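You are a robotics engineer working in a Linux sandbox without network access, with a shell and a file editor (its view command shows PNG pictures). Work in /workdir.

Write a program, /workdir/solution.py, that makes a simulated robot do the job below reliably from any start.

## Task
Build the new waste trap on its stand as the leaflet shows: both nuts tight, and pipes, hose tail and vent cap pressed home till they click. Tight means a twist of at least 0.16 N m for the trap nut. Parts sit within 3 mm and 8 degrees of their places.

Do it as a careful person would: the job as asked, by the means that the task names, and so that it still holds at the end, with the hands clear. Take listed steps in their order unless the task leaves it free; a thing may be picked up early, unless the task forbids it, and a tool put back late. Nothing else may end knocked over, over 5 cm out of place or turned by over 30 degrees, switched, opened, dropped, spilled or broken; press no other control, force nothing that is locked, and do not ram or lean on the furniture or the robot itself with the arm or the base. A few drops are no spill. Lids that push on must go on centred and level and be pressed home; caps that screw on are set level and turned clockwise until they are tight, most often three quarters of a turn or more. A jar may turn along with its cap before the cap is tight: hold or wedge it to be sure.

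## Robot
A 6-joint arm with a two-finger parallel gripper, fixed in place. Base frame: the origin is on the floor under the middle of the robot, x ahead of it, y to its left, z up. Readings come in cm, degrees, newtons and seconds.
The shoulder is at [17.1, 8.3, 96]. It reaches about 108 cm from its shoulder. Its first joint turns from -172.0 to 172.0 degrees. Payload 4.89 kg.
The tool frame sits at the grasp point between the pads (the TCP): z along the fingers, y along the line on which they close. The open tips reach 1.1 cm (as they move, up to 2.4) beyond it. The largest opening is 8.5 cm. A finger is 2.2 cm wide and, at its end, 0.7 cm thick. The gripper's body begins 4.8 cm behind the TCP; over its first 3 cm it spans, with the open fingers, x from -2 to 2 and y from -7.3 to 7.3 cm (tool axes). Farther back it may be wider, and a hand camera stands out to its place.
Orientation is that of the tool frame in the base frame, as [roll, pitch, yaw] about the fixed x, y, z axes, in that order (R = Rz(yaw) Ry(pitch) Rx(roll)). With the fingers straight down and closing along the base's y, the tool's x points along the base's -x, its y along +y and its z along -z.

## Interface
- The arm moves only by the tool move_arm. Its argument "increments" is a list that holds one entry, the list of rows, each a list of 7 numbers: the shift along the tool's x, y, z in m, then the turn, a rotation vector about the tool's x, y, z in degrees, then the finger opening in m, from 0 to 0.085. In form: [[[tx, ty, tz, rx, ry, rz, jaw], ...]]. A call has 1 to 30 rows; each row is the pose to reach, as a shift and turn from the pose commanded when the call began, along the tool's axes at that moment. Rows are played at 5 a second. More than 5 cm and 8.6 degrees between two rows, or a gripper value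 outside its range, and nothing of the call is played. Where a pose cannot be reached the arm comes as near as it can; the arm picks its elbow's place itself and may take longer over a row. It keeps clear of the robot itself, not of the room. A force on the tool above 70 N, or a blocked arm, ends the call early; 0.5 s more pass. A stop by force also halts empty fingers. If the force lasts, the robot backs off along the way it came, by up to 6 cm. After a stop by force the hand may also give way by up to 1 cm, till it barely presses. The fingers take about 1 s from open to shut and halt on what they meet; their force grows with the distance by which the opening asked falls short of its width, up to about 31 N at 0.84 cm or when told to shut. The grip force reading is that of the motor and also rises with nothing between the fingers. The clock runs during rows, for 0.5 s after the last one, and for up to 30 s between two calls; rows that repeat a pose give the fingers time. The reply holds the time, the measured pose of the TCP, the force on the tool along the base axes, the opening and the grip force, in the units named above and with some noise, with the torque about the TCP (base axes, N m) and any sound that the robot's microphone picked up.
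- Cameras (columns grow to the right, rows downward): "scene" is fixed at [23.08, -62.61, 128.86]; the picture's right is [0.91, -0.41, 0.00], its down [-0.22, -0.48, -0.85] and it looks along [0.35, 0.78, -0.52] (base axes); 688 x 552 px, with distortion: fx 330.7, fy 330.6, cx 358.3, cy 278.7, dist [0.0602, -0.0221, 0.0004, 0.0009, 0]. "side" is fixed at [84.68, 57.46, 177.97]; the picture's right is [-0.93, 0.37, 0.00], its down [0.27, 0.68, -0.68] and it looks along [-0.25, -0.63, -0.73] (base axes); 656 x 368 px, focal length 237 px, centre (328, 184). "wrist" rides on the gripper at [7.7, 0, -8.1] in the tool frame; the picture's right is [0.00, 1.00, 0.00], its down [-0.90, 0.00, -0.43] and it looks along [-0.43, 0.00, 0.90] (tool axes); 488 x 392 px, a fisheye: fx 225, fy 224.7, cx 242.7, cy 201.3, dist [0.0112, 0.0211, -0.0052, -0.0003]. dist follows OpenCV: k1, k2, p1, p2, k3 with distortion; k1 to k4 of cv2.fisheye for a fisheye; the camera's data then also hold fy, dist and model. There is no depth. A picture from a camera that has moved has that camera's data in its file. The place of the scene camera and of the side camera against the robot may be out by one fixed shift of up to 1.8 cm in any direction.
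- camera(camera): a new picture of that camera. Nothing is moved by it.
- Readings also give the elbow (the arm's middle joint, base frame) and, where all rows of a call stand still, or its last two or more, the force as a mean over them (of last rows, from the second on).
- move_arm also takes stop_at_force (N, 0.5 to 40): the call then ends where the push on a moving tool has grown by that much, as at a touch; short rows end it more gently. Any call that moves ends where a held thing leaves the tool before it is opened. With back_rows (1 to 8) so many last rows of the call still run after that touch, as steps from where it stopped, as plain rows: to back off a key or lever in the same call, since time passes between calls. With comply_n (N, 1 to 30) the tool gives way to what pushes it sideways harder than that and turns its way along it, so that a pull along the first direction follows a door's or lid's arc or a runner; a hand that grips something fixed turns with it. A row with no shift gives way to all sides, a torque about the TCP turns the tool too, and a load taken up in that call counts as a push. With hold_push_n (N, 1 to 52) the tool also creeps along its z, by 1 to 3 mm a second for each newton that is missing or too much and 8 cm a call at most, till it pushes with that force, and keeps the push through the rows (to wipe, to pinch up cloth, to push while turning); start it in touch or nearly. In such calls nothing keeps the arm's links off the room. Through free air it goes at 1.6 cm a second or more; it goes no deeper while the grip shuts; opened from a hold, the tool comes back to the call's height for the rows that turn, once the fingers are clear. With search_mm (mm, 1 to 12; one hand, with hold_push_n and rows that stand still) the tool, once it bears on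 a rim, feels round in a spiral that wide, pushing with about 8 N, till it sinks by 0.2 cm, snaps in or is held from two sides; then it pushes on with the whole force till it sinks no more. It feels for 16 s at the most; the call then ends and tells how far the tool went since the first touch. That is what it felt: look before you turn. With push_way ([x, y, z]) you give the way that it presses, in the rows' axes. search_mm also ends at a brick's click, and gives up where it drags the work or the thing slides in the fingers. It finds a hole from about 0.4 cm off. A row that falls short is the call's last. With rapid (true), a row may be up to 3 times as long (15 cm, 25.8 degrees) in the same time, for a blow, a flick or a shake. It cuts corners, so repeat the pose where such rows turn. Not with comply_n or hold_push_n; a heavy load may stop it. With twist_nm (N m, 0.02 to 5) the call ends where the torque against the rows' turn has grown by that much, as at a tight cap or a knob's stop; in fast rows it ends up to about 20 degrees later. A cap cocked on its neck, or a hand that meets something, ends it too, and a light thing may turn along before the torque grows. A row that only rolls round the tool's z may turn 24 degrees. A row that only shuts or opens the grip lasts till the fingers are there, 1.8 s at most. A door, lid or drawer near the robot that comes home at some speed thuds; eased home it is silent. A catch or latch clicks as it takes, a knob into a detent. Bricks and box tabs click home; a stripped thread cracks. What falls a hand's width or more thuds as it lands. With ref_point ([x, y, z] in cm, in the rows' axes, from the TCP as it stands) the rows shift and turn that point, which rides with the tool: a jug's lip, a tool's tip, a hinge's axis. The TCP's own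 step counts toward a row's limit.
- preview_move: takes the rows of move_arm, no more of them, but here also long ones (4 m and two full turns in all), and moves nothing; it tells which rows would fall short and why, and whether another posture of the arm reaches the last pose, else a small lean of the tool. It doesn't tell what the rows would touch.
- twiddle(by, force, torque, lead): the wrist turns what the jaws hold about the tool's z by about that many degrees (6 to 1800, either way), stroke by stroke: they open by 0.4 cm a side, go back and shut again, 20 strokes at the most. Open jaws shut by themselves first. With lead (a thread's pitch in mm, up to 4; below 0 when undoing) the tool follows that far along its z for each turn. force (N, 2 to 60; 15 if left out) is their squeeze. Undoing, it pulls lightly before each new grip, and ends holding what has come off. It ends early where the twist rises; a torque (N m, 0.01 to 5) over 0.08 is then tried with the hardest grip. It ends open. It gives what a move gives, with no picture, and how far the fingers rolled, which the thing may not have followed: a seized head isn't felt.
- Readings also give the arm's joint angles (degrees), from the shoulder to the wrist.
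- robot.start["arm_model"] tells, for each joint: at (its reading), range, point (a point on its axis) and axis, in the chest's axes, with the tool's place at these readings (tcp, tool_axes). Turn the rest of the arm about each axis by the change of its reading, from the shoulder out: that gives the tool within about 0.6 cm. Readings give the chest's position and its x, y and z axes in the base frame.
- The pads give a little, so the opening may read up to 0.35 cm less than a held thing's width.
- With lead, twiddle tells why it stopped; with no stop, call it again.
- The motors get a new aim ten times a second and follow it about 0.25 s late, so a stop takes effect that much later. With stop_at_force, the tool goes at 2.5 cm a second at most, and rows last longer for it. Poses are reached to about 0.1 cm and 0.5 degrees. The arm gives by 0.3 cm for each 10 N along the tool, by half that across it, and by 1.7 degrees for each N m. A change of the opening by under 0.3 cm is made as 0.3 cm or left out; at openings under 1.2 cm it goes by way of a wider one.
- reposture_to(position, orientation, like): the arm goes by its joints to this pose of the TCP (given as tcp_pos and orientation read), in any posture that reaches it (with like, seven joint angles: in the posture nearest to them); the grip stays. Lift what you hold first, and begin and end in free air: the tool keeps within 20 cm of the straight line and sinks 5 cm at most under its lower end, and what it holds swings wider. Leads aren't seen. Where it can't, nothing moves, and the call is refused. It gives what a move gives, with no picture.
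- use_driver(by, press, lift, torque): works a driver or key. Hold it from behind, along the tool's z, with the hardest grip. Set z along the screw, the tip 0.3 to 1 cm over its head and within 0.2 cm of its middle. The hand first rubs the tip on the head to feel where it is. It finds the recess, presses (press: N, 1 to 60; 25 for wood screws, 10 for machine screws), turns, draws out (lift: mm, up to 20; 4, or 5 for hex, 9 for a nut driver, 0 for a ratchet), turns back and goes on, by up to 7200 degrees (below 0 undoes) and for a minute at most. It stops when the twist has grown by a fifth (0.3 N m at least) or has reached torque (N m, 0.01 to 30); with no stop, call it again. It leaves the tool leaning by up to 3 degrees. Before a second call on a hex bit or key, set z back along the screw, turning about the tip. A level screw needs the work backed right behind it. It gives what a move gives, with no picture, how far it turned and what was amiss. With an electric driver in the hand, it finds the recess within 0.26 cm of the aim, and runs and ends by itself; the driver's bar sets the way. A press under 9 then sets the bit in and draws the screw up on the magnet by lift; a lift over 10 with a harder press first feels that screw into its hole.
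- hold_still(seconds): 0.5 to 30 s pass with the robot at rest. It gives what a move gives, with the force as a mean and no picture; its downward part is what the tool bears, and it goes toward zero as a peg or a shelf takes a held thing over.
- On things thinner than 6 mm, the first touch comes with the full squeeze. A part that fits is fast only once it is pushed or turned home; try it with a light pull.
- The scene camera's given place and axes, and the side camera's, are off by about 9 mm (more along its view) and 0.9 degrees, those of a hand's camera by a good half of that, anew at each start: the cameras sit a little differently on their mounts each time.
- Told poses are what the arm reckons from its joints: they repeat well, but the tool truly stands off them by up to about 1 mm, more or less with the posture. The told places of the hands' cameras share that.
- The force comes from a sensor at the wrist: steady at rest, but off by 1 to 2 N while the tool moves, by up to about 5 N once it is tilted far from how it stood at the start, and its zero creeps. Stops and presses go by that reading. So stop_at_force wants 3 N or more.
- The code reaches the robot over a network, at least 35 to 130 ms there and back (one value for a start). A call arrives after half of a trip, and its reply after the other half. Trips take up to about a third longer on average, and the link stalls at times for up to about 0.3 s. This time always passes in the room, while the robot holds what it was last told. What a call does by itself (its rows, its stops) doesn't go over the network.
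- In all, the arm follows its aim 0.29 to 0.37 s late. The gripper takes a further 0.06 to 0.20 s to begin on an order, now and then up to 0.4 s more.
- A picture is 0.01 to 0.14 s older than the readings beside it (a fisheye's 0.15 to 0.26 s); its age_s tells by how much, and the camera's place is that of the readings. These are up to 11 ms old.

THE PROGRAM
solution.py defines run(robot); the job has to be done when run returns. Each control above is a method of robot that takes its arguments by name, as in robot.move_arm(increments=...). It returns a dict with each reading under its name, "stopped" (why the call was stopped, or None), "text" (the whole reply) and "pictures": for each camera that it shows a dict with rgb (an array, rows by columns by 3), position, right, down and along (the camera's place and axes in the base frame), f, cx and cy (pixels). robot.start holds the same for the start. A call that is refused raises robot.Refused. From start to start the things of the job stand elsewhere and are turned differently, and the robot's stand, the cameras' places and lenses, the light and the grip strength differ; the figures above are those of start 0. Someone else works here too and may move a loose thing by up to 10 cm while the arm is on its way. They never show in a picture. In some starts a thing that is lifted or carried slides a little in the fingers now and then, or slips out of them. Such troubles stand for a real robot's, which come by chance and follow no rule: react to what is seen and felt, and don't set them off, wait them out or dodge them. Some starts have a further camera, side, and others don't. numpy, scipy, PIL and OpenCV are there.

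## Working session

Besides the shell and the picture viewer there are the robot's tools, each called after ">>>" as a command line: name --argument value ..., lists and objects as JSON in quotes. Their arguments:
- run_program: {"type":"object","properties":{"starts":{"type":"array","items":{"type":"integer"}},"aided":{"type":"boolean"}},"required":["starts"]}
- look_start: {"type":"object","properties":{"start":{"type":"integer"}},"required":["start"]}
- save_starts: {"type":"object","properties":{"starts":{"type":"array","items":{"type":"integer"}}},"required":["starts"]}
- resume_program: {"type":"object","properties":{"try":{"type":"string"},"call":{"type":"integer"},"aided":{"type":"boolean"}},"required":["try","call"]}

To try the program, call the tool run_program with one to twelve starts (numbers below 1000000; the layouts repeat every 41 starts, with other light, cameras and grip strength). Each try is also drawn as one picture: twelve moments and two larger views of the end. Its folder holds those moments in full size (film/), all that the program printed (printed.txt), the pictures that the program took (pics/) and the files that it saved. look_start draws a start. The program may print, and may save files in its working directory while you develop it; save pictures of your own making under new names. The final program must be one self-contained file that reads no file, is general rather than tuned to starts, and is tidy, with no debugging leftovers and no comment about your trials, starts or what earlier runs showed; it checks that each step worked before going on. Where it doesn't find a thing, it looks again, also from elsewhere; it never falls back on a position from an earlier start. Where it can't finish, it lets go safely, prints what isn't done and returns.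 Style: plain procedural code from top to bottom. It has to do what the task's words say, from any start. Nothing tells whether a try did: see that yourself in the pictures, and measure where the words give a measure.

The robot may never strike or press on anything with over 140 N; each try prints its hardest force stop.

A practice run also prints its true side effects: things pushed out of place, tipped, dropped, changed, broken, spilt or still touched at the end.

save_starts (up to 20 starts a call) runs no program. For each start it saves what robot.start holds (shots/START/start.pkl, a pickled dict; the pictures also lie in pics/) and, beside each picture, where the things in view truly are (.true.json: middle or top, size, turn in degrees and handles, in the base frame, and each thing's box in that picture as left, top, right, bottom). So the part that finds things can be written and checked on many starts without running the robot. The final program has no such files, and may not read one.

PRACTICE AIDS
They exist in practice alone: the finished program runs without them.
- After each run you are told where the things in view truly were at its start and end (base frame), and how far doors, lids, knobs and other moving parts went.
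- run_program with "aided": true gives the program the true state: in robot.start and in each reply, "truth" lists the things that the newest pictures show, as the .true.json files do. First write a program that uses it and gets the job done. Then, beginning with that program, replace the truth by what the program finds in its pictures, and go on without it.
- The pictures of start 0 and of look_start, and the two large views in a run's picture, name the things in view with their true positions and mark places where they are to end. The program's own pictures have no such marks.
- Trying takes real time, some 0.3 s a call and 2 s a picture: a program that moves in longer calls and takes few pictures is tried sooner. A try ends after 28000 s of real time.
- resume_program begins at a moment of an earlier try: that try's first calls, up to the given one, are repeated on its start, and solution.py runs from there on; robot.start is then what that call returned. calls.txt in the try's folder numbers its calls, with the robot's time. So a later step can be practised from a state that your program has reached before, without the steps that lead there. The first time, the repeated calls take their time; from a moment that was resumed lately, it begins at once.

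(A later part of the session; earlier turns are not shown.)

```bash
cd /workdir && sed -n 420,800p solution.py
```

```text
def take_view():
    reply = listen(job.robot.camera(camera="wrist"))
    return view_of(reply["pictures"]["wrist"], job.pose, job.width)


def camera_of(view):
    return compose(view.told, job.camera_error)


def project(view, points):
    eye, axes = camera_of(view)
    local = (points - eye) @ axes
    off_axis = np.hypot(local[..., 0], local[..., 1]) + 1e-12
    angle = np.arctan2(off_axis, local[..., 2])
    bent = angle * np.polyval([*view.dist[::-1], 1], np.minimum(angle, 1.5) ** 2)
    return view.centre + view.focal * local[..., :2] * (bent / off_axis)[..., None]


def sample(image, pixels, outside=0.0, how=cv2.INTER_LINEAR):
    flat = pixels.reshape(-1, pixels.shape[-2], 2).astype(np.float32)
    values = cv2.remap(image, flat, None, how, borderValue=outside)
    return values.reshape(pixels.shape[:-1] + image.shape[2:])


def hand_range(view):
    """For each pixel, the distance beyond which the hand or the lens's rim hides things."""
    if view.hand is None:
        balls = np.vstack([hand_balls(view.opening), np.pad(pad_points(view.opening, 0.2), ((0, 0), (0, 1)))])
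        balls = balls[(balls[:, 2] > -9.2) & (balls[:, 0] < 3)]
        centres = placed(balls[:, :3], view.tool)
        ranges = np.linalg.norm(centres - camera_of(view)[0], axis=1)
        radii = (balls[:, 3] + 0.17) / ranges * view.focal[0]
        view.hand = np.zeros(view.rgb.shape[:2], np.float32)
        cv2.circle(view.hand, view.centre.astype(int), int(view.focal[0] * 1.03), 1e3, -1)
        for k, pixel in zip(np.argsort(-ranges), project(view, centres)[np.argsort(-ranges)]):
            cv2.circle(view.hand, pixel.round().astype(int), int(radii[k] + 0.5), ranges[k] - balls[k, 3], -1)
        view.hand[:3], view.hand[-3:], view.hand[:, :3], view.hand[:, -3:] = 0, 0, 0, 0
    return view.hand


def in_sight(view, points, blockers):
    """Which of the points the picture shows."""
    eye = camera_of(view)[0]
    ranges = np.linalg.norm(points - eye, axis=1)
    seen = sample(hand_range(view), project(view, points), how=cv2.INTER_NEAREST) > ranges
    seen[seen] = ray_lengths(eye, unit(points[seen] - eye), blockers, 0.015) > ranges[seen] - 0.05
    return seen


# ---------------------------------------------------------------- fitting shapes to the edges in pictures

def tube_edges(tubes, eye):
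    """Points and directions along the tubes' rims and along their sides as seen from the eye."""
    points, directions = [], []
    for row in tubes:
        origin, axis, (inner, outer, length) = row[:3], row[3:6], row[6:]
        for radius in (outer, inner)[:1 + (inner > 0)]:
            ring = spokes(axis, int(radius * 14) + 10)
            points += [origin + ring * radius, origin + ring * radius + axis * length]
            directions += [np.cross(axis, ring)] * 2
        toward = eye - origin - axis * ((eye - origin) @ axis)
        cos = min(outer / np.linalg.norm(toward), 1)
        heights = np.arange(0.2, length - 0.1, 0.35)[:, None]
        for side in (1, -1):
            flank = unit(toward) * cos + np.cross(axis, unit(toward)) * side * np.sqrt(1 - cos ** 2)
            points.append(origin + flank * outer + axis * heights)
            directions.append(axis + 0 * heights)
    return np.vstack(points), np.vstack(directions)


def top_corners(thing, index=0):
    """The corners of the top of one of a thing's boxes."""
    pose, half = thing.kind.boxes[index]
    return placed(half * np.array([[1, 1, 1], [-1, 1, 1], [-1, -1, 1], [1, -1, 1]]), compose(thing.pose, pose))


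def box_edges(thing):
    corners = top_corners(thing)
    lines = [np.linspace(a, b, int(np.linalg.norm(b - a) / 0.7))[2:-2] for a, b in zip(corners, np.roll(corners, 1, 0))]
    return np.vstack(lines), np.vstack([unit(np.gradient(line, axis=0)) for line in lines])


def expected_edges(thing, view, blockers):
    """The edges that a thing should show: points, the way across each, and which lie on its outline."""
    eye = camera_of(view)[0]
    own = solid_of([thing])
    points, directions = (box_edges(thing) if thing.name == "board" else
                          tube_edges(tubes_at(thing.kind.tubes, thing.pose), eye))
    seen = in_sight(view, points, np.vstack([own, blockers]))
    points, across = points[seen], unit(np.cross(directions, points - eye))[seen]
    misses = [np.isinf(ray_lengths(eye, unit(points + side * across - eye), own)) for side in (0.1, -0.1)]
    return points, across, misses[0] | misses[1]


def find_edges(view, points, across, reach):
    """Looks across each expected edge: the offset of the real one in pixels, its contrast, and pixels per cm."""
    pixels = project(view, points)
    step = (project(view, points + across * 0.01) - pixels) * 100
    offsets = np.arange(-reach - 1, reach + 1.01, 0.5)
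    colours = sample(view.rgb, pixels[:, None] + offsets[:, None] * unit(step)[:, None], how=cv2.INTER_CUBIC)
    slope, offsets = np.linalg.norm(colours[:, 2:] - colours[:, :-2], axis=2), offsets[2:-2]
    peaks = (slope[:, 1:-1] >= slope[:, 2:]) & (slope[:, 1:-1] >= slope[:, :-2])
    merit = peaks * np.minimum(slope[:, 1:-1], 60) * np.exp(-0.5 * (offsets / (0.6 * reach)) ** 2)
    best, rows = merit.argmax(1), np.arange(len(points))
    before, top, after = slope[rows, best], slope[rows, best + 1], slope[rows, best + 2]
    found = offsets[best] + 0.25 * (before - after) / np.minimum(before - 2 * top + after, -1e-6) * peaks[rows, best]
    return found, top * peaks[rows, best], np.linalg.norm(step, axis=1)


def nudged(pose, change, pivot):
    """The pose shifted by change[:3] and turned about the pivot by change[3:], in radians."""
    rot = turn(np.degrees(change[3:]))
    return pivot + rot @ (pose[0] - pivot) + change[:3], rot @ pose[1]


def edge_equations(thing, pivot, view, blockers, reach):
    """One row for each edge point: how it follows the thing, how it follows the camera, its offset and weight."""
    points, across, outline = expected_edges(thing, view, blockers)
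    if reach > 3:
        points, across, outline = points[outline], across[outline], outline[outline]
    if not len(points):
        return np.zeros((0, 14))
    found, contrast, scale = find_edges(view, points, across, reach)
    eye, axes = camera_of(view)
    rates = [across, np.cross(points - pivot, across), -across @ axes, -np.cross(points - eye, across) @ axes]
    weights = np.clip((contrast - 5) / 25, 0, 1) * np.where(outline, 1, 0.4)
    return np.column_stack([np.hstack(rates) * scale[:, None], found, weights])


def fit(bodies, views, reaches, others=(), with_camera=False, frame=None):
    """Moves each body onto the edges in the pictures. A body is a list of things that move as one, with the
    leeway of its pose (three times cm, three times degrees) about its middle, or about the origin and axes of
    the frame. The camera's place on the hand may be fitted too."""
    everything = [thing for things, _ in bodies for thing in things] + list(others)
    leeways = np.array([leeway for _, leeway in bodies] + [[1] * 6]) * np.repeat([1, np.pi / 180], 3)
    axes = np.kron(np.eye(2 * len(leeways)), frame[1] if frame else np.eye(3))
    firmness, total = axes / leeways.ravel() ** 2 @ axes.T, np.zeros(leeways.size)
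    for reach in reaches:
        blocks = []
        pivots = [frame[0] if frame else np.mean([middle_of(thing) for thing in things], 0) for things, _ in bodies]
        for index, (things, _) in enumerate(bodies):
            for thing in things:
                blockers = solid_of(t for t in everything if t is not thing)
                rows = np.vstack([edge_equations(thing, pivots[index], view, blockers, reach) for view in views])
                block = np.zeros((len(rows), len(total) + 2))
                block[:, 6 * index:6 * index + 6], block[:, -8:] = rows[:, :6], rows[:, 6:]
                blocks.append(block)
        rows = np.vstack(blocks)
        rates, found, weights, change = rows[:, :-2], rows[:, -2], rows[:, -1], np.zeros(len(total))
        rates[:, -6:] *= with_camera
        for softness in (1, 0.5, 0.3, 0.25, 0.25):
            weighted = rates.T * (weights / (1 + ((found - rates @ change) / (softness * reach)) ** 2))
            change = np.linalg.solve(weighted @ rates + firmness, weighted @ found - firmness @ total)
        total += change
        for index, (things, _) in enumerate(bodies):
            for thing in things:
                thing.pose = nudged(thing.pose, change[6 * index:6 * index + 6], pivots[index])
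        job.camera_error = compose(job.camera_error, (change[-6:-3], turn(np.degrees(change[-3:]))))


def agreement(thing, views, others=()):
    """How well the pictures bear a thing out: the share of its outline that is found, the number of outline
    points in sight, and the number of all its edge points found less those missed."""
    hits, outlines = [np.zeros(0)], [np.zeros(0, bool)]
    for view in views:
        points, across, outline = expected_edges(thing, view, solid_of(others))
        if len(points):
            found, contrast, scale = find_edges(view, points, across, 2.5)
            hits.append(np.clip((contrast - 5) / 8, 0, 1) * np.clip(2 - np.abs(found) / (0.45 + 0.02 * scale), 0, 1))
            outlines.append(outline)
    hits, outline = np.concatenate(hits), np.concatenate(outlines)
    return hits[outline].sum() / max(outline.sum(), 1), outline.sum(), (hits - np.where(outline, 0.5, 0.35)).sum()


# ---------------------------------------------------------------- finding things by their colour and outline

FAINTEST = {"red": 0.03, "blue": 0.04, "yellow": 0.08, "plain": 0.15}


def chroma(view):
    """Redness and blueness against green, and the brightness, all as logarithms."""
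    logs = np.log(cv2.GaussianBlur(view.rgb, (0, 0), 0.6) + 8)
    return logs[..., 0] - logs[..., 1], logs[..., 2] - logs[..., 1], logs[..., 1]


def flat_grid(centre, half_x, half_y, cell):
    xs, ys = (np.arange(-round(half / cell), round(half / cell) + 1) * cell for half in (half_x, half_y))
    return centre + xs[:, None, None] * X + ys[None, :, None] * Y


def picture_area(view, corners):
    """The pixels inside a flat figure with these corners."""
    rim = np.linspace(corners, np.roll(corners, -1, 0), 24, axis=1).reshape(-1, 3)
    return cv2.fillPoly(np.zeros(view.rgb.shape[:2], np.uint8), [project(view, rim).round().astype(np.int32)], 1)


def colour_signs(view):
    """For each colour of part a picture that is 1 where it shows, -1 where it does not and 0 where one can't tell."""
    if view.signs is None:
        red, blue, light = chroma(view)
        clear = hand_range(view) > 100
        board, table = (picture_area(view, top_corners(job.board, index)) for index in (0, 2))
        on_board, near_board = (how(board, np.ones((5, 5))) > 0 for how in (cv2.erode, cv2.dilate))
        areas = on_board & clear, (table > 0) & ~near_board & clear
        teal, wood = job.tints = [np.median([red[area], blue[area]], 1) if area.sum() > 4000 else last
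                                  for area, last in zip(areas, job.tints)]
        off_teal, bluish = red - teal[0], blue - teal[1]
        bare = np.where(on_board, off_teal / 0.15, np.where(near_board, (0.5 * off_teal + 0.86 * bluish) / 0.1,
                                                           (blue - min(wood[1], -0.3)) / 0.18))
        vivid = {"red": np.minimum(off_teal - 0.6, off_teal + bluish - 0.52) * 8, "blue": (bluish - 0.14) * 10,
                 "yellow": np.where(on_board, -0.18 - bluish, -0.36 - blue - 1.6 * np.maximum(red, 0)) * 8}
        signs = {**vivid, "plain": np.minimum((bare - 1) * 2, -np.max(list(vivid.values()), 0))}
        trust = clear * table * np.where(~on_board & (light > 5.54), 0.3, 1)
        view.signs = {colour: (np.clip(sign, -1, 1) * trust).astype(np.float32) for colour, sign in signs.items()}
    return view.signs


def covered(view, things, whole_plate=True):
    """The pixels that the things fill. Bright patches on the stand's plate, but for its labels, may be left out."""
    mask = np.zeros(view.rgb.shape[:2], np.uint8)
    for thing in things:
        if thing.name == "leaflet":
            mask |= picture_area(view, top_corners(thing))
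        if thing.name == "stand":
            plate, light = picture_area(view, top_corners(thing)), view.rgb.max(2)
            mask |= plate if whole_plate or not plate.any() else plate & (light < 1.4 * np.median(light[plate > 0]))
            mask |= picture_area(view, top_corners(thing, 2))
        for row in tubes_at(thing.kind.solid, thing.pose) if thing.name != "board" else ():
            ring = row[:3] + spokes(row[3:6], 20) * row[7]
            outline = project(view, np.vstack([ring, ring + row[3:6] * row[8]])).round().astype(np.int32)
            cv2.fillConvexPoly(mask, cv2.convexHull(outline), 1)
    return cv2.dilate(mask, np.ones((3, 3))) > 0


def fused(views, signs, points):
    """What the pictures together say of each point, from -1 to 1."""
    said = np.array([sample(sign, project(view, points)) for view, sign in zip(views, signs)])
    return said.sum(0) / np.maximum(np.abs(said).sum(0), 1)


def match_rectangle(views, signs, grid, xs, ys, yaws, open_back=False):
    """The pose on the grid of the rectangle that best fills what the signs show, and how well, up to 1."""
    evidence, cell = fused(views, signs, grid).astype(np.float32), grid[1, 0, 0] - grid[0, 0, 0]
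    radius, best = np.hypot(max(np.abs(xs)), max(np.abs(ys))) + 2, (-1, None)
    for yaw in yaws:
        local = flat_grid(np.zeros(3), radius, radius, cell) @ turn(Z * yaw)
        beyond = box_distance(local, block(xs, ys, (-99, 99)))
        inside = (beyond <= 0) & (beyond > -2)
        rim = (beyond > 0) & (beyond < 2) & ~(open_back & (local[..., 0] > xs[1]))
        stencil = (inside / inside.sum() - rim / rim.sum()).astype(np.float32) / 2
        scores = cv2.filter2D(evidence, -1, stencil, borderType=cv2.BORDER_CONSTANT)
        if scores.max() > best[0]:
            best = scores.max(), (grid.reshape(-1, 3)[scores.argmax()], turn(Z * yaw))
    return best


def find_board(views):
    signs = [((hand_range(view) > 100) * np.where((red < -0.13) & (blue > red), 1, -1)).astype(np.float32)
             for view in views for red, blue, _ in [chroma(view)]]
    half = KINDS["board"].boxes[0][1]
    score, pose = match_rectangle(views, signs, flat_grid(np.array([70, 0, BENCH_HEIGHT]), 45, 80, 1),
                                  (-half[0], half[0]), (-half[1], half[1]), range(-45, 46, 3))
    return new_thing("board", pose) if score > 0.38 - 0.04 * len(views) else None


def find_stand(views):
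    pose, half = KINDS["stand"].boxes[0]
    grid = flat_grid(job.board.pose[0] + Z * 2 * half[2], 24, 44, 0.4)
    signs = [colour_signs(view)["plain"] for view in views]
    score, (spot, rot) = match_rectangle(views, signs, grid, (-half[0], half[0]), (-half[1], half[1]),
                                         heading(job.board.pose[1][:, 0]) + np.arange(-60, 61, 3))
    return new_thing("stand", (spot - Z * (pose[0][2] + half[2]), rot)) if score > 0.4 else None


def find_leaflet(views):
    """The leaflet is found by its foot, which stands on the table behind the board."""
    grid = flat_grid(placed(np.array([26, 0, -BOARD_THICKNESS]), job.board.pose), 14, 50, 0.4)
    signs = [colour_signs(view)["plain"] * ~covered(view, [job.stand]) for view in views]
    score, pose = match_rectangle(views, signs, grid, (0, 2), (-21, 21),
                                  heading(job.board.pose[1][:, 0]) + np.arange(-30, 31, 1.5), open_back=True)
    return new_thing("leaflet", pose) if score > 0.3 else None


def floor_under(points):
    """Heights of the table, the board, its fixtures or the stand's plate under the points."""
    heights = job.board.pose[0][2] + np.array([3.4, 1.3, 1, 0.8, 0, -BOARD_THICKNESS])
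    probes = points[:, None] * [1, 1, 0] + Z * (heights[:, None] - 0.1)
    inside = distance_to(probes, [job.board, job.stand]) < 0
    return np.where(inside, heights, heights[-1]).max(1)


@functools.lru_cache
def rest_shapes(name, every_way):
    """The turns in which a part can rest; for each, the height of its middle and its points; and a cell size."""
    shape, turns = KINDS[name], []
    for tilt in np.arange(0, 181, 22.5) if every_way else shape.tilts:
        lying = tilt not in (0, 180)
        rolls = (range(0, 360, 30) if every_way else shape.rolls) if shape.rolls and lying else [0]
        yaws = range(0, 360, 20 if every_way else 12) if shape.rolls or lying else [0]
        turns += [turn(Z * yaw) @ turn(Y * tilt) @ turn(Z * roll) for yaw in yaws for roll in rolls]
    turns, cell = np.array(turns), 0.16 + shape.size / 42
    heights = -((shape.points - shape.middle) @ turns[:, 2].T).min(0)
    points = skin(shape.solid, cell * 0.75, cell * 0.3) - shape.middle
    return turns, heights, (points @ turns.transpose(0, 2, 1)).astype(np.float32), cell


def outline_scores(clouds, cell, spot, span, slack, views, signs):
    """For each cloud of points and each shift on a grid about the spot: the area of the right colour that its
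    outline covers in the pictures, less that of the wrong colour. Also the sum of the two, and the grid."""
    size, scores, areas = round(span / cell), 0, 0
    grid = flat_grid(spot, (size + round(slack / cell)) * cell, (size + round(slack / cell)) * cell, cell)
    for view, sign in zip(views, signs):
        eye = (camera_of(view)[0] - spot).astype(np.float32)
        flat = eye[:2] + (clouds[..., :2] - eye[:2]) * (eye[2] / (eye[2] - clouds[..., 2:]))
        cells = np.clip(flat / cell + size + 0.5, 0, 2 * size).astype(np.int32)
        stencils = np.zeros((len(clouds), (2 * size + 1) ** 2), np.float32)
        np.put_along_axis(stencils, cells[..., 0] * (2 * size + 1) + cells[..., 1], unit(eye)[2] * cell ** 2, axis=1)
        windows = np.lib.stride_tricks.sliding_window_view(sample(sign, project(view, grid)), [2 * size + 1] * 2)
        windows = windows.reshape(-1, stencils.shape[1]).T
        scores, areas = scores + stencils @ windows, areas + stencils @ np.abs(windows)
    return scores / len(views), areas / len(views), grid[size:-size, size:-size].reshape(-1, 3)


def best_views(views, signs, spot, count=5):
    """Which of the pictures show the spot best."""
    patch = flat_grid(spot, 2, 2, 0.5)
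    merits = np.array([np.abs(sample(sign, project(view, patch))).mean() * unit(eye)[2] / np.linalg.norm(eye)
                       for view, sign in zip(views, signs) for eye in [camera_of(view)[0] - spot]])
    return [k for k in np.argsort(-merits)[:count] if merits[k] >= 0.25 * merits.max()]


def footing(part, others, slack):
    """How far a part is from just touching the others, and whether it is steady on them."""
    points = placed(part.kind.points, part.pose)
    gaps = distance_to(points, others)
    support = cv2.convexHull(points[gaps < gaps.min() + slack, :2].astype(np.float32))
    return abs(gaps.min()), cv2.pointPolygonTest(support, tuple(middle_of(part)[:2]), True) > -0.3


def guesses_at(name, spot, views, signs, every_way):
    """The few unlike poses of a part near the spot that best match the colours, each with its score.
    Flat poses, propped ones and those in which the part would hardly stay each get their share."""
    shape, ranked, kept = KINDS[name], [], []
    turns, heights, clouds, cell = rest_shapes(name, every_way)
    signs = [np.maximum(sign, -0.35) for sign in signs] if shape.shiny else signs
    for floor in set(floor_under(spot + 1.3 * np.array([X, Y, -X, -Y]))):
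        lifts = (floor + heights - spot[2])[:, None] * Z
        scores, areas, spots = outline_scores(clouds + lifts[:, None].astype(np.float32), cell, spot,
                                              0.55 * shape.size + 1, 0.25 * shape.size + 1, views, signs)
        best = scores.argmax(1)
        ranked += zip(scores.max(1), areas[np.arange(len(best)), best], spots[best] + lifts, turns)
    ranked.sort(key=lambda entry: -entry[0])
    telling = [0, 2] if shape.rolls else [2]
    for score, area, middle, rot in ranked:
        if score <= max(0.5 * ranked[0][0], 0.15 * area):
            continue
        part = new_thing(name, (middle - rot @ shape.middle, rot))
        gap, steady = footing(part, [job.board, job.stand], 0.4)
        part.score, part.fill = score, score / area
        part.rest = "flat" if rests_flat(part) else "propped" if steady and gap < 0.45 else "unsteady"
        rivals = [other.pose[1] for other in kept if other.rest == part.rest]
        if len(rivals) < 4 and all((rot * rival).sum(0)[telling].min() < 0.85 for rival in rivals):
            kept.append(part)
    return kept


def rests_flat(part):
    """Whether a part stands bolt upright or, having no branch, lies level."""
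    return abs(part.pose[1][2, 2]) > 0.99995 or (abs(part.pose[1][2, 2]) < 0.002 and not part.kind.rolls)


def laid_flat(part):
    """A copy of a part that stands or lies flat on what is under it."""
    axis = part.pose[1][:, 2]
    righting = swing(axis, axis * (Z if abs(axis[2]) > 0.7 else X + Y))
    pose = nudged(part.pose, [0, 0, 0, *np.radians(righting)], middle_of(part))
    points = placed(part.kind.points, pose)
    return new_thing(part.name, shifted(pose, Z * (floor_under(middle_of(part)[None])[0] - points[:, 2].min())))
```

```bash
cd /workdir && sed -n 800,1190p solution.py
```

```text
def reaches_for(thing, views, span):
    """Ever shorter distances in pixels to look for a thing's edges, the first worth about span cm."""
    scale = np.mean([view.focal[0] / np.linalg.norm(view.told[0] - middle_of(thing)) for view in views])
    return [reach for reach in (20, 14, 10, 6, 4) if reach <= span * scale] + [3, 2, 1.5]


def match(part, views, others, leeway=(0.3, 0.3, 0.3, 8, 8, 8), span=0.5, frame=None):
    """Fits a part to the pictures and rates it."""
    fit([([part], leeway)], views, reaches_for(part, views, span), others, frame=frame)
    part.share, part.seen, merit = agreement(part, views, others)
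    part.merit = merit / len(views)
    return part


def rating(part):
    """How sure one can be of a part that has been matched: good from about 0.8 on."""
    return (part.share + part.merit / 250) * (part.merit > 6)


def settle(part, views, others):
    """Fits and rates a part that has to be at rest. One that rests flat stays so."""
    leeway = (0.6, 0.6, 1e-4, 1e-3, 1e-3, 12) if rests_flat(part) else (0.6, 0.6, 0.6, 12, 12, 12)
    match(part, views, others, leeway, 0.9)
    gap, steady = footing(part, others, 0.2)
    part.merit *= (1.3 if rests_flat(part) else 1) * (1 if steady else 0.7) * np.clip(2 - gap / 0.35, 0, 1)
    return part


def jostled(part, shift, tilt):
    """Copies of a part, as it is and shifted or tilted a little in each direction."""
    changes = [np.zeros(6)] + [[*(side * shift * axis), 0, 0, 0] for axis in (X, Y, Z) for side in (1, -1) if shift]
    changes += [[0, 0, 0, *np.radians(tilt * level(azimuth))] for azimuth in range(0, 360, 60) if tilt]
    return [new_thing(part.name, nudged(part.pose, change, middle_of(part))) for change in changes]


def best_of(guesses, rate, views, others):
    return max((rate(part, views, others) for part in guesses), key=lambda part: part.merit)


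def hollow_on_top(cap, views):
    """Whether the open end of a standing vent cap points up; that end is dark inside its rim."""
    axis = cap.pose[1][:, 2] * np.sign(cap.pose[1][2, 2])
    rings = [middle_of(cap) + axis * 1.5 + spokes(axis, 24) * radius for radius in (1.15, 1.58)]
    inside, rim = np.array([[np.median(sample(view.rgb, project(view, ring))) for view in views] for ring in rings])
    return np.median(inside / (rim + 1)) < 0.75


def resettle(part, views, others):
    """The pose near the known one in which a part most likely rests."""
    guesses = [new_thing(part.name, part.pose)] + [end_for_end(part)] * (part.name in ("nut", "vent cap"))
    best = best_of(guesses, settle, views, others)
    if best.share < 0.75:
        best = best_of(jostled(best, 0, 20), settle, views, others)
    if not rests_flat(best):
        best = max(best, settle(laid_flat(best), views, others), key=lambda guess: guess.merit)
    upright = best.pose[1][2, 2]
    if part.name == "vent cap" and abs(upright) > 0.8 and hollow_on_top(best, views) == (upright > 0):
        best.pose = end_for_end(best).pose
    return best


def colour_strength(views, signs, grid):
    """How strongly the pictures agree that something of the colour stands at each point of the grid."""
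    return np.max([cv2.GaussianBlur(np.maximum(fused(views, signs, grid + Z * z) - 0.2, 0), (0, 0), 3)
                   for z in (-1.3, 0, 1.3)], 0)


def cluttered(grid):
    """Where on the grid the first look over the bench showed something other than the parts."""
    views, marks = job.bare_bench, np.zeros(grid.shape[:2], np.uint8)
    for colour, least in FAINTEST.items() if views else ():
        marks |= colour_strength(views, [view.signs[colour] for view in views], grid) > least
    return cv2.dilate(marks, np.ones((11, 11))) > 0


def find_parts(names, views, known, centre, half_x, half_y):
    """Those of the named parts that the pictures show in an area, apart from the known things. Parts are first
    looked for as they rest on a flat top, then in every way, but not where there has always been something else."""
    found, wanted = [], list(names)
    grid = flat_grid(centre * [1, 1, 0] + Z * (job.board.pose[0][2] + 1.3), half_x, half_y, 0.3)
    clutter = cluttered(grid)
    for every_way, (colour, least) in itertools.product((False, True), FAINTEST.items()):
        untried = ~(clutter & every_way)
        hidden = [covered(view, known + found, not every_way) for view in views if wanted]
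        while any(KINDS[name].colour == colour for name in wanted):
            signs = [np.where(mask, 0, colour_signs(view)[colour]) for view, mask in zip(views, hidden)]
            strength = colour_strength(views, signs, grid) * untried
            if strength.max() < least:
                break
            spot = grid.reshape(-1, 3)[strength.argmax()]
            untried &= np.linalg.norm(grid - spot, axis=2) > 2.5
            near, near_signs = zip(*[(views[k], signs[k]) for k in best_views(views, signs, spot)])
            guesses = [guess for name in sorted(set(wanted)) if KINDS[name].colour == colour
                       for wide in {False, every_way} for guess in guesses_at(name, spot, near, near_signs, wide)]
            guesses = [part for part in guesses if part.score > 0.45 * max(guess.score for guess in guesses)]
            if not guesses:
                continue
            guesses = sorted([settle(part, near, known + found) for part in guesses], key=lambda part: -part.merit)
            part, filled = guesses[0], any(guess.fill > 0.5 for guess in guesses[:3])
            if part.share < 0.8 and part.merit > 1.5 * (not every_way):
                nearby = [other for guess in guesses[:1 if rating(part) > 0.77 else 3]
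                          for other in jostled(guess, 0.6 * every_way, 22)]
                part = best_of(nearby, settle, near, known + found)
            in_clutter = clutter.flat[np.linalg.norm(grid - middle_of(part), axis=2).argmin()]
            sure, likely = rating(part) > 0.77 and filled, rating(part) and part.share > 0.52 and not in_clutter
            if sure or (likely and every_way):
                found.append(part)
                wanted.remove(part.name)
                hidden = [mask | covered(view, [part]) for view, mask in zip(views, hidden)]
    return found


# ---------------------------------------------------------------- keeping clear

def surroundings(but=None):
    return [thing for thing in [job.board, job.leaflet] + job.built + job.loose if thing and thing is not but]


def arm_balls(joints):
    """The wrist and forearm as balls."""
    root = joints.knuckle - joints.across * job.arm.side
    centres = np.vstack([joints.wrist - joints.along * 4,
                         np.linspace(joints.wrist, joints.knuckle + joints.link * 4, 4),
                         np.linspace(joints.knuckle, root - joints.across * 3, 5),
                         np.linspace(root + unit(root - joints.elbow) * 6, joints.elbow, 11)])
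    return np.column_stack([centres, np.full(len(centres), 5.0)])


def clearance(poses, opening, things, load=np.zeros((0, 3))):
    """For each tool pose, the least gap between the things and the hand, its load and the arm; -9 if out of reach."""
    hand = np.vstack([hand_balls(round(opening, 1)), np.pad(load, ((0, 0), (0, 1)))])
    gaps, within = np.full(len(poses), -9.0), [k for k, pose in enumerate(poses) if reachable(pose)]
    if within:
        balls = np.array([np.vstack([np.column_stack([placed(hand[:, :3], poses[k]), hand[:, 3]]),
                                     arm_balls(posture(poses[k]))]) for k in within])
        gaps[within] = (distance_to(balls[..., :3], things) - balls[..., 3]).min(1)
    return gaps


def backed(pose, distance):
    return shifted(pose, -pose[1][:, 2] * distance)


def outward(point):
    return unit((point - job.arm.base) * [1, 1, 0])


def perch(pose, height, upright):
    """The pose raised to a height, if asked with the fingers straight down, and drawn in till it is within reach."""
    pose = (np.array([*pose[0][:2], max(pose[0][2], height)]),
            turn(Z * lean_and_spin(pose)[1]) @ DOWN if upright else pose[1])
    options = [shifted(pose, -outward(pose[0]) * pull) for pull in (0, 2, 4, 7, 10, 14, 19, -4, -8)]
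    return next((option for option in options if reachable(option)), pose)


def is_clear(route, margin, gaps_at):
    """Whether straight lines through the poses keep a margin from everything; near the two ends less will do."""
    poses, ends = [pose for a, b in zip(route, route[1:]) for pose in leg(a, b, 2)], [route[0], route[-1]]
    if not all(reachable(pose) for pose in poses):
        return False
    away = np.array([[np.linalg.norm(pose[0] - end[0]) for end in ends] for pose in poses])
    needed = np.minimum((np.maximum(gaps_at(ends), -1) + margin * 0.07 * away).min(1) - 0.1, margin)
    return (gaps_at(poses) >= needed).all()


def way_out(pose, gaps_at):
    """The pose itself or, if something hangs over it, one close by from which the hand can rise."""
    options = [pose, backed(pose, 8)] + [shifted(pose, level(azimuth) * 8) for azimuth in range(0, 360, 45)]
    return next((option for option in options
                 if is_clear([pose, option, perch(option, BENCH_HEIGHT + 30, False)], 0.7, gaps_at)), pose)


def detours(start, goal, gaps_at):
    """Lists of poses to pass on the way, the lowest first."""
    if np.linalg.norm(goal[0] - start[0]) < 14:
        yield []
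    first, last = way_out(start, gaps_at), way_out(goal, gaps_at)
    for upright, height in itertools.product((False, True), job.board.pose[0][2] + np.arange(13, 42, 4)):
        inner = [perch(first, height, True), perch(last, height, True)] * upright
        yield [first, perch(first, height, False), *inner, perch(last, height, False), last]


def find_route(start, goal, opening, things, load=np.zeros((0, 3))):
    """Poses to go through in straight lines so that nothing is touched, or None."""
    gaps_at = functools.partial(clearance, opening=opening, things=things, load=load)
    return next((route + [goal] for margin in (2.2, 0.7) for route in detours(start, goal, gaps_at)
                 if is_clear([start, *route, goal], margin, gaps_at)), None)


def viewpoints(spot, count, but=None):
    """Tool poses from which the camera sees the spot closely and from unlike sides."""
    options, things = [], surroundings()
    blockers = solid_of(thing for thing in surroundings(but) if distance_to(spot[None], [thing])[0] > 1.5)
    for spin in range(0, 360, 30):
        rots = [(turn(np.cross(outward(spot), Z) * lean) @ turn(Z * spin) @ DOWN, distance)
                for distance in (7, 10, 14, 19, 25) for lean in (0, 20, 40)]
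        poses = [(spot - rot @ [0, 0, distance], rot) for rot, distance in rots]
        for pose in itertools.islice(itertools.compress(poses, clearance(poses, 8.5, things) > 2), 1):
            sight = spot - placed(CAMERA, pose)
            blocked = ray_lengths(spot - sight, unit(sight + np.vstack([np.eye(3), -np.eye(3)])), blockers)
            options.append((pose, sight, np.linalg.norm(sight) * 2 + 60 * np.mean(blocked < np.linalg.norm(sight))))
    chosen, spin = [], lean_and_spin(job.pose)[1]
    while options and len(chosen) < count:
        costs = [cost + abs(lean_and_spin(pose)[1] - spin) / 25
                 - min([angle_between(sight, other) for _, other in chosen] + [45]) for pose, sight, cost in options]
        chosen.append(options.pop(int(np.argmin(costs)))[:2])
        spin = lean_and_spin(chosen[-1][0])[1]
    return [pose for pose, _ in chosen]


# ---------------------------------------------------------------- choosing a grasp
# A grasp is the pose of the tool in the frame of the part.

def ways_to_grip(part, pitch):
    """The ways the hand could come at a part, pitch degrees apart: their cost, the turn of the hand and the grip."""
    up, length = part.pose[1][2], part.kind.middle[2] * 2
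    azimuths, slants = heading(up) + np.arange(0, 360, pitch), np.arange(0, 181, pitch)
    for azimuth, slant, flip in itertools.product(azimuths, slants, (1, -1)):
        along = -np.cos(np.radians(slant)) * Z - np.sin(np.radians(slant)) * level(azimuth)
        grips = [(0.4 * rank + bool(grip[3]) * slant / 10, level(azimuth + 90) * flip, grip)
                 for rank, grip in enumerate(part.kind.grips) if flip > 0 or 0 < slant < 180]
        if slant == 90 and part.kind.endwise:
            grips.append((1.0, Z * flip, (0, 1, length, flip * length / 2)))
        for cost, side, grip in grips:
            rot = np.array([np.cross(side, along), side, along]).T
            lean, skew = angle_between(along, -up), 90 - angle_between(side, up)
            if lean < 73 and abs(skew) < 32:
                camera_low = max(angle_between(rot @ CAMERA, Z) - 55, 0)
                yield cost + (lean / 64) ** 2 + (slant / 85) ** 2 + (skew / 36) ** 2 + camera_low / 80, rot, grip


def place_pads(part, grip, rot, opening, step, things):
    """The best grasp with this turn of the hand on this stretch of the part, and its cost."""
    low, high, width, offset = grip
    axis = rot[2, [0, 2]]
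    line = np.arange(low + 0.05, high, 0.1)[:, None] * axis
    tips = np.mgrid[line[:, 0].min() - 0.9:line[:, 0].max() + 1:0.15,
                    line[:, 1].min() + 0.25:line[:, 1].max() + 2:0.1].reshape(2, -1).T
    across, ahead = (line - tips[:, None]).transpose(2, 0, 1)
    depth = np.minimum(1.1 - np.abs(across), np.minimum(-ahead, 2.8 + ahead))
    spare = tips @ axis - 1.1 * abs(axis[0]) + min(-3.75 * axis[1], 0) - step.pads_above
    cost = (1.7 - np.minimum(depth.max(1), 0.7) / 0.7 - 0.04 * np.minimum((depth > 0.1).sum(1), 16)
            + np.maximum(step.drop - spare, 0) + 0.05 * np.abs(across).min(1))
    keep = (depth.max(1) > 0.24) & (spare > 0)
    tips, cost = tips[keep], cost[keep]
    own = part.kind.points @ rot
    own = own[(np.abs(own[:, 1]) > width / 2 + 0.12) & (np.abs(own[:, 1]) < opening / 2 + 1.3) & (offset == 0)]
    own_gap = np.maximum(np.abs(own[:, 0] - tips[:, :1]) - 1.1, own[:, 2] - tips[:, 1:]).min(1, initial=1)
    tips, cost = tips[own_gap > 0.15], (cost + np.maximum(0.5 - own_gap, 0))[own_gap > 0.15]
    if not len(tips):
        return None
    tcps = np.column_stack([tips[:, 0], np.full(len(tips), offset), tips[:, 1] - fingertip(width)])
    probes = np.vstack([pad_points(width, 3), pad_points(opening, 3)])
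    gap = distance_to(placed((tcps[:, None] + probes) @ rot.T, part.pose), things).min(1)
    cost = np.where(gap > 0.14, cost + 1.5 * np.maximum(0.5 - gap, 0), np.inf)
    return (cost.min(), (rot @ tcps[cost.argmin()], rot)) if cost.min() < np.inf else None


def strain(pose, gap):
    """What a tool pose costs for being near an obstacle or a limit of the arm."""
    joints = posture(pose)
    return (0.6 * max(1 - gap, 0) + 0.15 * max(4 - joints.spare, 0) + 1.5 * max(1.4 - joints.spare, 0)
            + 0.02 * max(abs(joints.roll) - 145, 0) + 3 * max(abs(joints.across @ pose[1][:, 2]) - 0.7, 0))


def best_goal(part, grasp, widths, step, start):
    """The best of a step's goals for a part held in this grasp, as (cost, pose of the part), or None."""
    goals = [(cost, goal, compose(goal, grasp)) for cost, goal in step.goals(part, grasp)]
    things, options = surroundings(but=part), []
    for opening, lift, back in ((widths[0], step.drop, 0), (widths[1], step.drop, 0), (widths[1], step.drop, 5),
                                (widths[0], step.mouth + 1, 0), (widths[0], step.mouth + 4, 0)):
        gaps = clearance([backed(shifted(tool, Z * lift), back) for _, _, tool in goals], opening, things)
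        goals = [(cost + strain(backed(shifted(tool, Z * lift), back), gap) / 3, goal, tool)
                 for (cost, goal, tool), gap in zip(goals, gaps) if gap > 0.12]
    for cost, goal, tool in goals:
        eye, spot = placed(CAMERA, shifted(tool, Z * step.mouth)), goal[0] + Z * (step.mouth + 0.5)
        blocked = ray_lengths(eye, unit(spot + spokes(Z, 6) - eye), solid_of(things)) < np.linalg.norm(spot - eye) - 2
        options.append((cost + blocked.mean() + abs(lean_and_spin(tool)[1] - lean_and_spin(start)[1]) / 900, goal))
    return min(options, key=lambda option: option[0], default=None)


def plan_grasp(part, step, pitch=15):
    """The best way to take a part for a step: its pose as it is to be taken, the grasp and the two jaw widths."""
    twins = [part] + [end_for_end(part)] * part.kind.even
    tries = [(cost + 0.4 * (room < 1), twin, rot, grip, min(grip[2] + room, 8.5)) for twin in twins
             for cost, rot, grip in ways_to_grip(twin, pitch) for room in (1.5, 0.7)[:1 + (grip[2] < 7.8)]]
    things, best = surroundings(but=part), SimpleNamespace(cost=np.inf)
    near = [thing for thing in things if distance_to(middle_of(part)[None], [thing])[0] < 12]
    for cost, twin, rot, grip, opening in sorted(tries, key=lambda entry: entry[0]):
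        if cost > best.cost - 0.3:
            break
        within = reachable(backed((middle_of(part), twin.pose[1] @ rot), 4))
        pads = within and place_pads(twin, grip, rot, opening, step, near)
        if not pads or cost + pads[0] > best.cost:
            continue
        grasp, tool = pads[1], compose(twin.pose, pads[1])
        gaps = np.append(clearance([backed(tool, back) for back in (0, 2, 4, 6)], opening, things),
                         clearance([tool, shifted(tool, Z * 4)], grip[2], things))
        links = hand_balls(round(grip[2], 1))[len(pad_points(1)):]
        if gaps.min() < 0.12 or (tube_distance(placed(links[:, :3], grasp), part.kind.solid) < links[:, 3] + 0.2).any():
            continue
        cost += pads[0] + strain(tool, gaps[1:4].min())
        cost += 3 * sum(alike(tool, miss, *limits) for miss in job.misses for limits in ((2.5, 25), (1, 8)))
        goal = cost < best.cost and best_goal(part, grasp, (grip[2], opening), step, tool)
        if goal and cost + goal[0] < best.cost:
            best = SimpleNamespace(cost=cost + goal[0], pose=twin.pose, grasp=grasp, widths=(grip[2], opening))
    return best if best.cost < np.inf else None


def aside_goals(part, grasp):
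    """Poses in which a held part could be put down on a free spot of the board: best upright, but a pipe lying."""
    spots = flat_grid(np.zeros(3), 10, 36, 2).reshape(-1, 3)
    room = distance_to(placed(spots + Z * 0.6, job.board.pose), surroundings(but=part)[1:])
    room = np.minimum(room, tube_distance(spots, KINDS["board"].solid))
    merit, goals = np.minimum(room, 11) - 0.15 * np.abs(spots[:, 0] + 2) - 0.03 * np.abs(spots[:, 1]), []
    azimuth = heading(grasp[1][:, 2]) if abs(grasp[1][2, 1]) > 0.7 else heading(grasp[1][:, 1]) - 90
    for _ in range(3):
        spot = spots[merit.argmax()]
        merit[np.linalg.norm(spots - spot, axis=1) < 12] = -np.inf
        for tilt, yaw in itertools.product((0, 30, -30, 60, -60, 90, -90, 135, -135, 180), range(0, 360, 45)):
            rot = turn(Z * yaw) @ turn(Y * tilt) @ turn(Z * -azimuth)
            points = part.kind.points @ rot.T
            origin = placed(spot, job.board.pose) - (rot @ part.kind.middle) * [1, 1, 0] - Z * points[:, 2].min()
            if (rot @ grasp[1])[2, 2] < -0.25 and distance_to(points + origin + Z, surroundings(but=part)).min() > 0.9:
                goals.append((abs(abs(tilt) - 90) / 30 if part.kind.rolls else abs(tilt) / 15, (origin, rot)))
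    return goals


ASIDE = SimpleNamespace(goals=aside_goals, mouth=0, pads_above=-9, drop=0.2)


# ---------------------------------------------------------------- the steps of the leaflet

def built(name):
    return next(thing for thing in job.built if thing.name == name)


def riders_of(base):
    """A part of the trap with all that is built onto it."""
    return [base] + [rider for part in job.built[1:] if part.step.base == base.name for rider in riders_of(part)]


def seat_of(step):
    """Where the part of a step stands when it has been set down."""
    return placed(step.seat, built(step.base).pose), turn(Z * (heading(job.stand.pose[1][:, 0]) + step.yaw))


def new_step(name, base, seat, mouth, pads_above, drop, sinks=0.0, yaw=0, place=""):
    """seat is the part's place in the frame of its base; it first meets something at the height mouth over that,
    may be let go at the height drop and sinks further as it is screwed or pressed home.
    The pads must keep above the height pads_above on the part."""
    def goals(part, grasp):
        origin, rot = seat_of(step)
        if part.kind.rolls:
            return [((by != 0) * (0.4 + abs(by) / 300), (origin, turn(Z * by) @ rot)) for by in range(-120, 121, 20)]
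        return [(0, (origin, turn(Z * by) @ rot)) for by in range(0, 360, 15)]

    step = SimpleNamespace(name=name, base=base, seat=np.array(seat), mouth=mouth, pads_above=pads_above, drop=drop,
                           sinks=sinks, yaw=yaw, goals=goals, title=place + name)
    return step


STEPS = [new_step("seal", "stand", (0, SOCKET_Y, -0.42), 0.42, 0.47, 0.24, place="inlet "),
         new_step("seal", "stand", (0, -SOCKET_Y, -0.42), 0.42, 0.47, 0.24, place="outlet "),
         new_step("nut", "stand", (0, SOCKET_Y, -0.22), 0.7, 0.3, 0.25, 0.95, place="inlet "),
         new_step("nut", "stand", (0, -SOCKET_Y, -0.22), 0.7, 0.3, 0.25, 0.95, place="outlet "),
         new_step("inlet pipe", "stand", (0, SOCKET_Y, -2.6), 3.6, 3.8, 0.8, 0.1, yaw=90),
         new_step("outlet tee", "stand", (0, -SOCKET_Y, -2.6), 3.6, 3.8, 0.8, 0.1, yaw=-90),
         new_step("check valve", "inlet pipe", (RISER_X, 0, 6.42), 1.5, 1.0, 0.7),
         new_step("vent float", "outlet tee", (0, 0, 9.2), 1.4, 1.0, 0.6),
         new_step("hose tail", "inlet pipe", (RISER_X, 0, 6.92), 2.2, 0.1, 0.5, 0.1),
         new_step("vent cap", "outlet tee", (0, 0, 9.3), 2.3, 0.1, 0.55, 0.13),
         new_step("gasket", "inlet pipe", (0, 0, 8.6), 0, 0.22, 0.25),
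         new_step("bowl", "inlet pipe", (0, 0, 7.22), 2.18, 0.5, 0.55),
         new_step("strainer", "bowl", (0, 0, 2.42), 2.2, 2.3, 0.55)]


def steps_left():
    return [step for step in STEPS if not any(part.step is step for part in job.built)]


def names_left(known=()):
    """The names of the parts that are neither built in nor among the known ones."""
    names = [step.name for step in steps_left()]
    for part in known:
        if part.name in names:
            names.remove(part.name)
    return names
```

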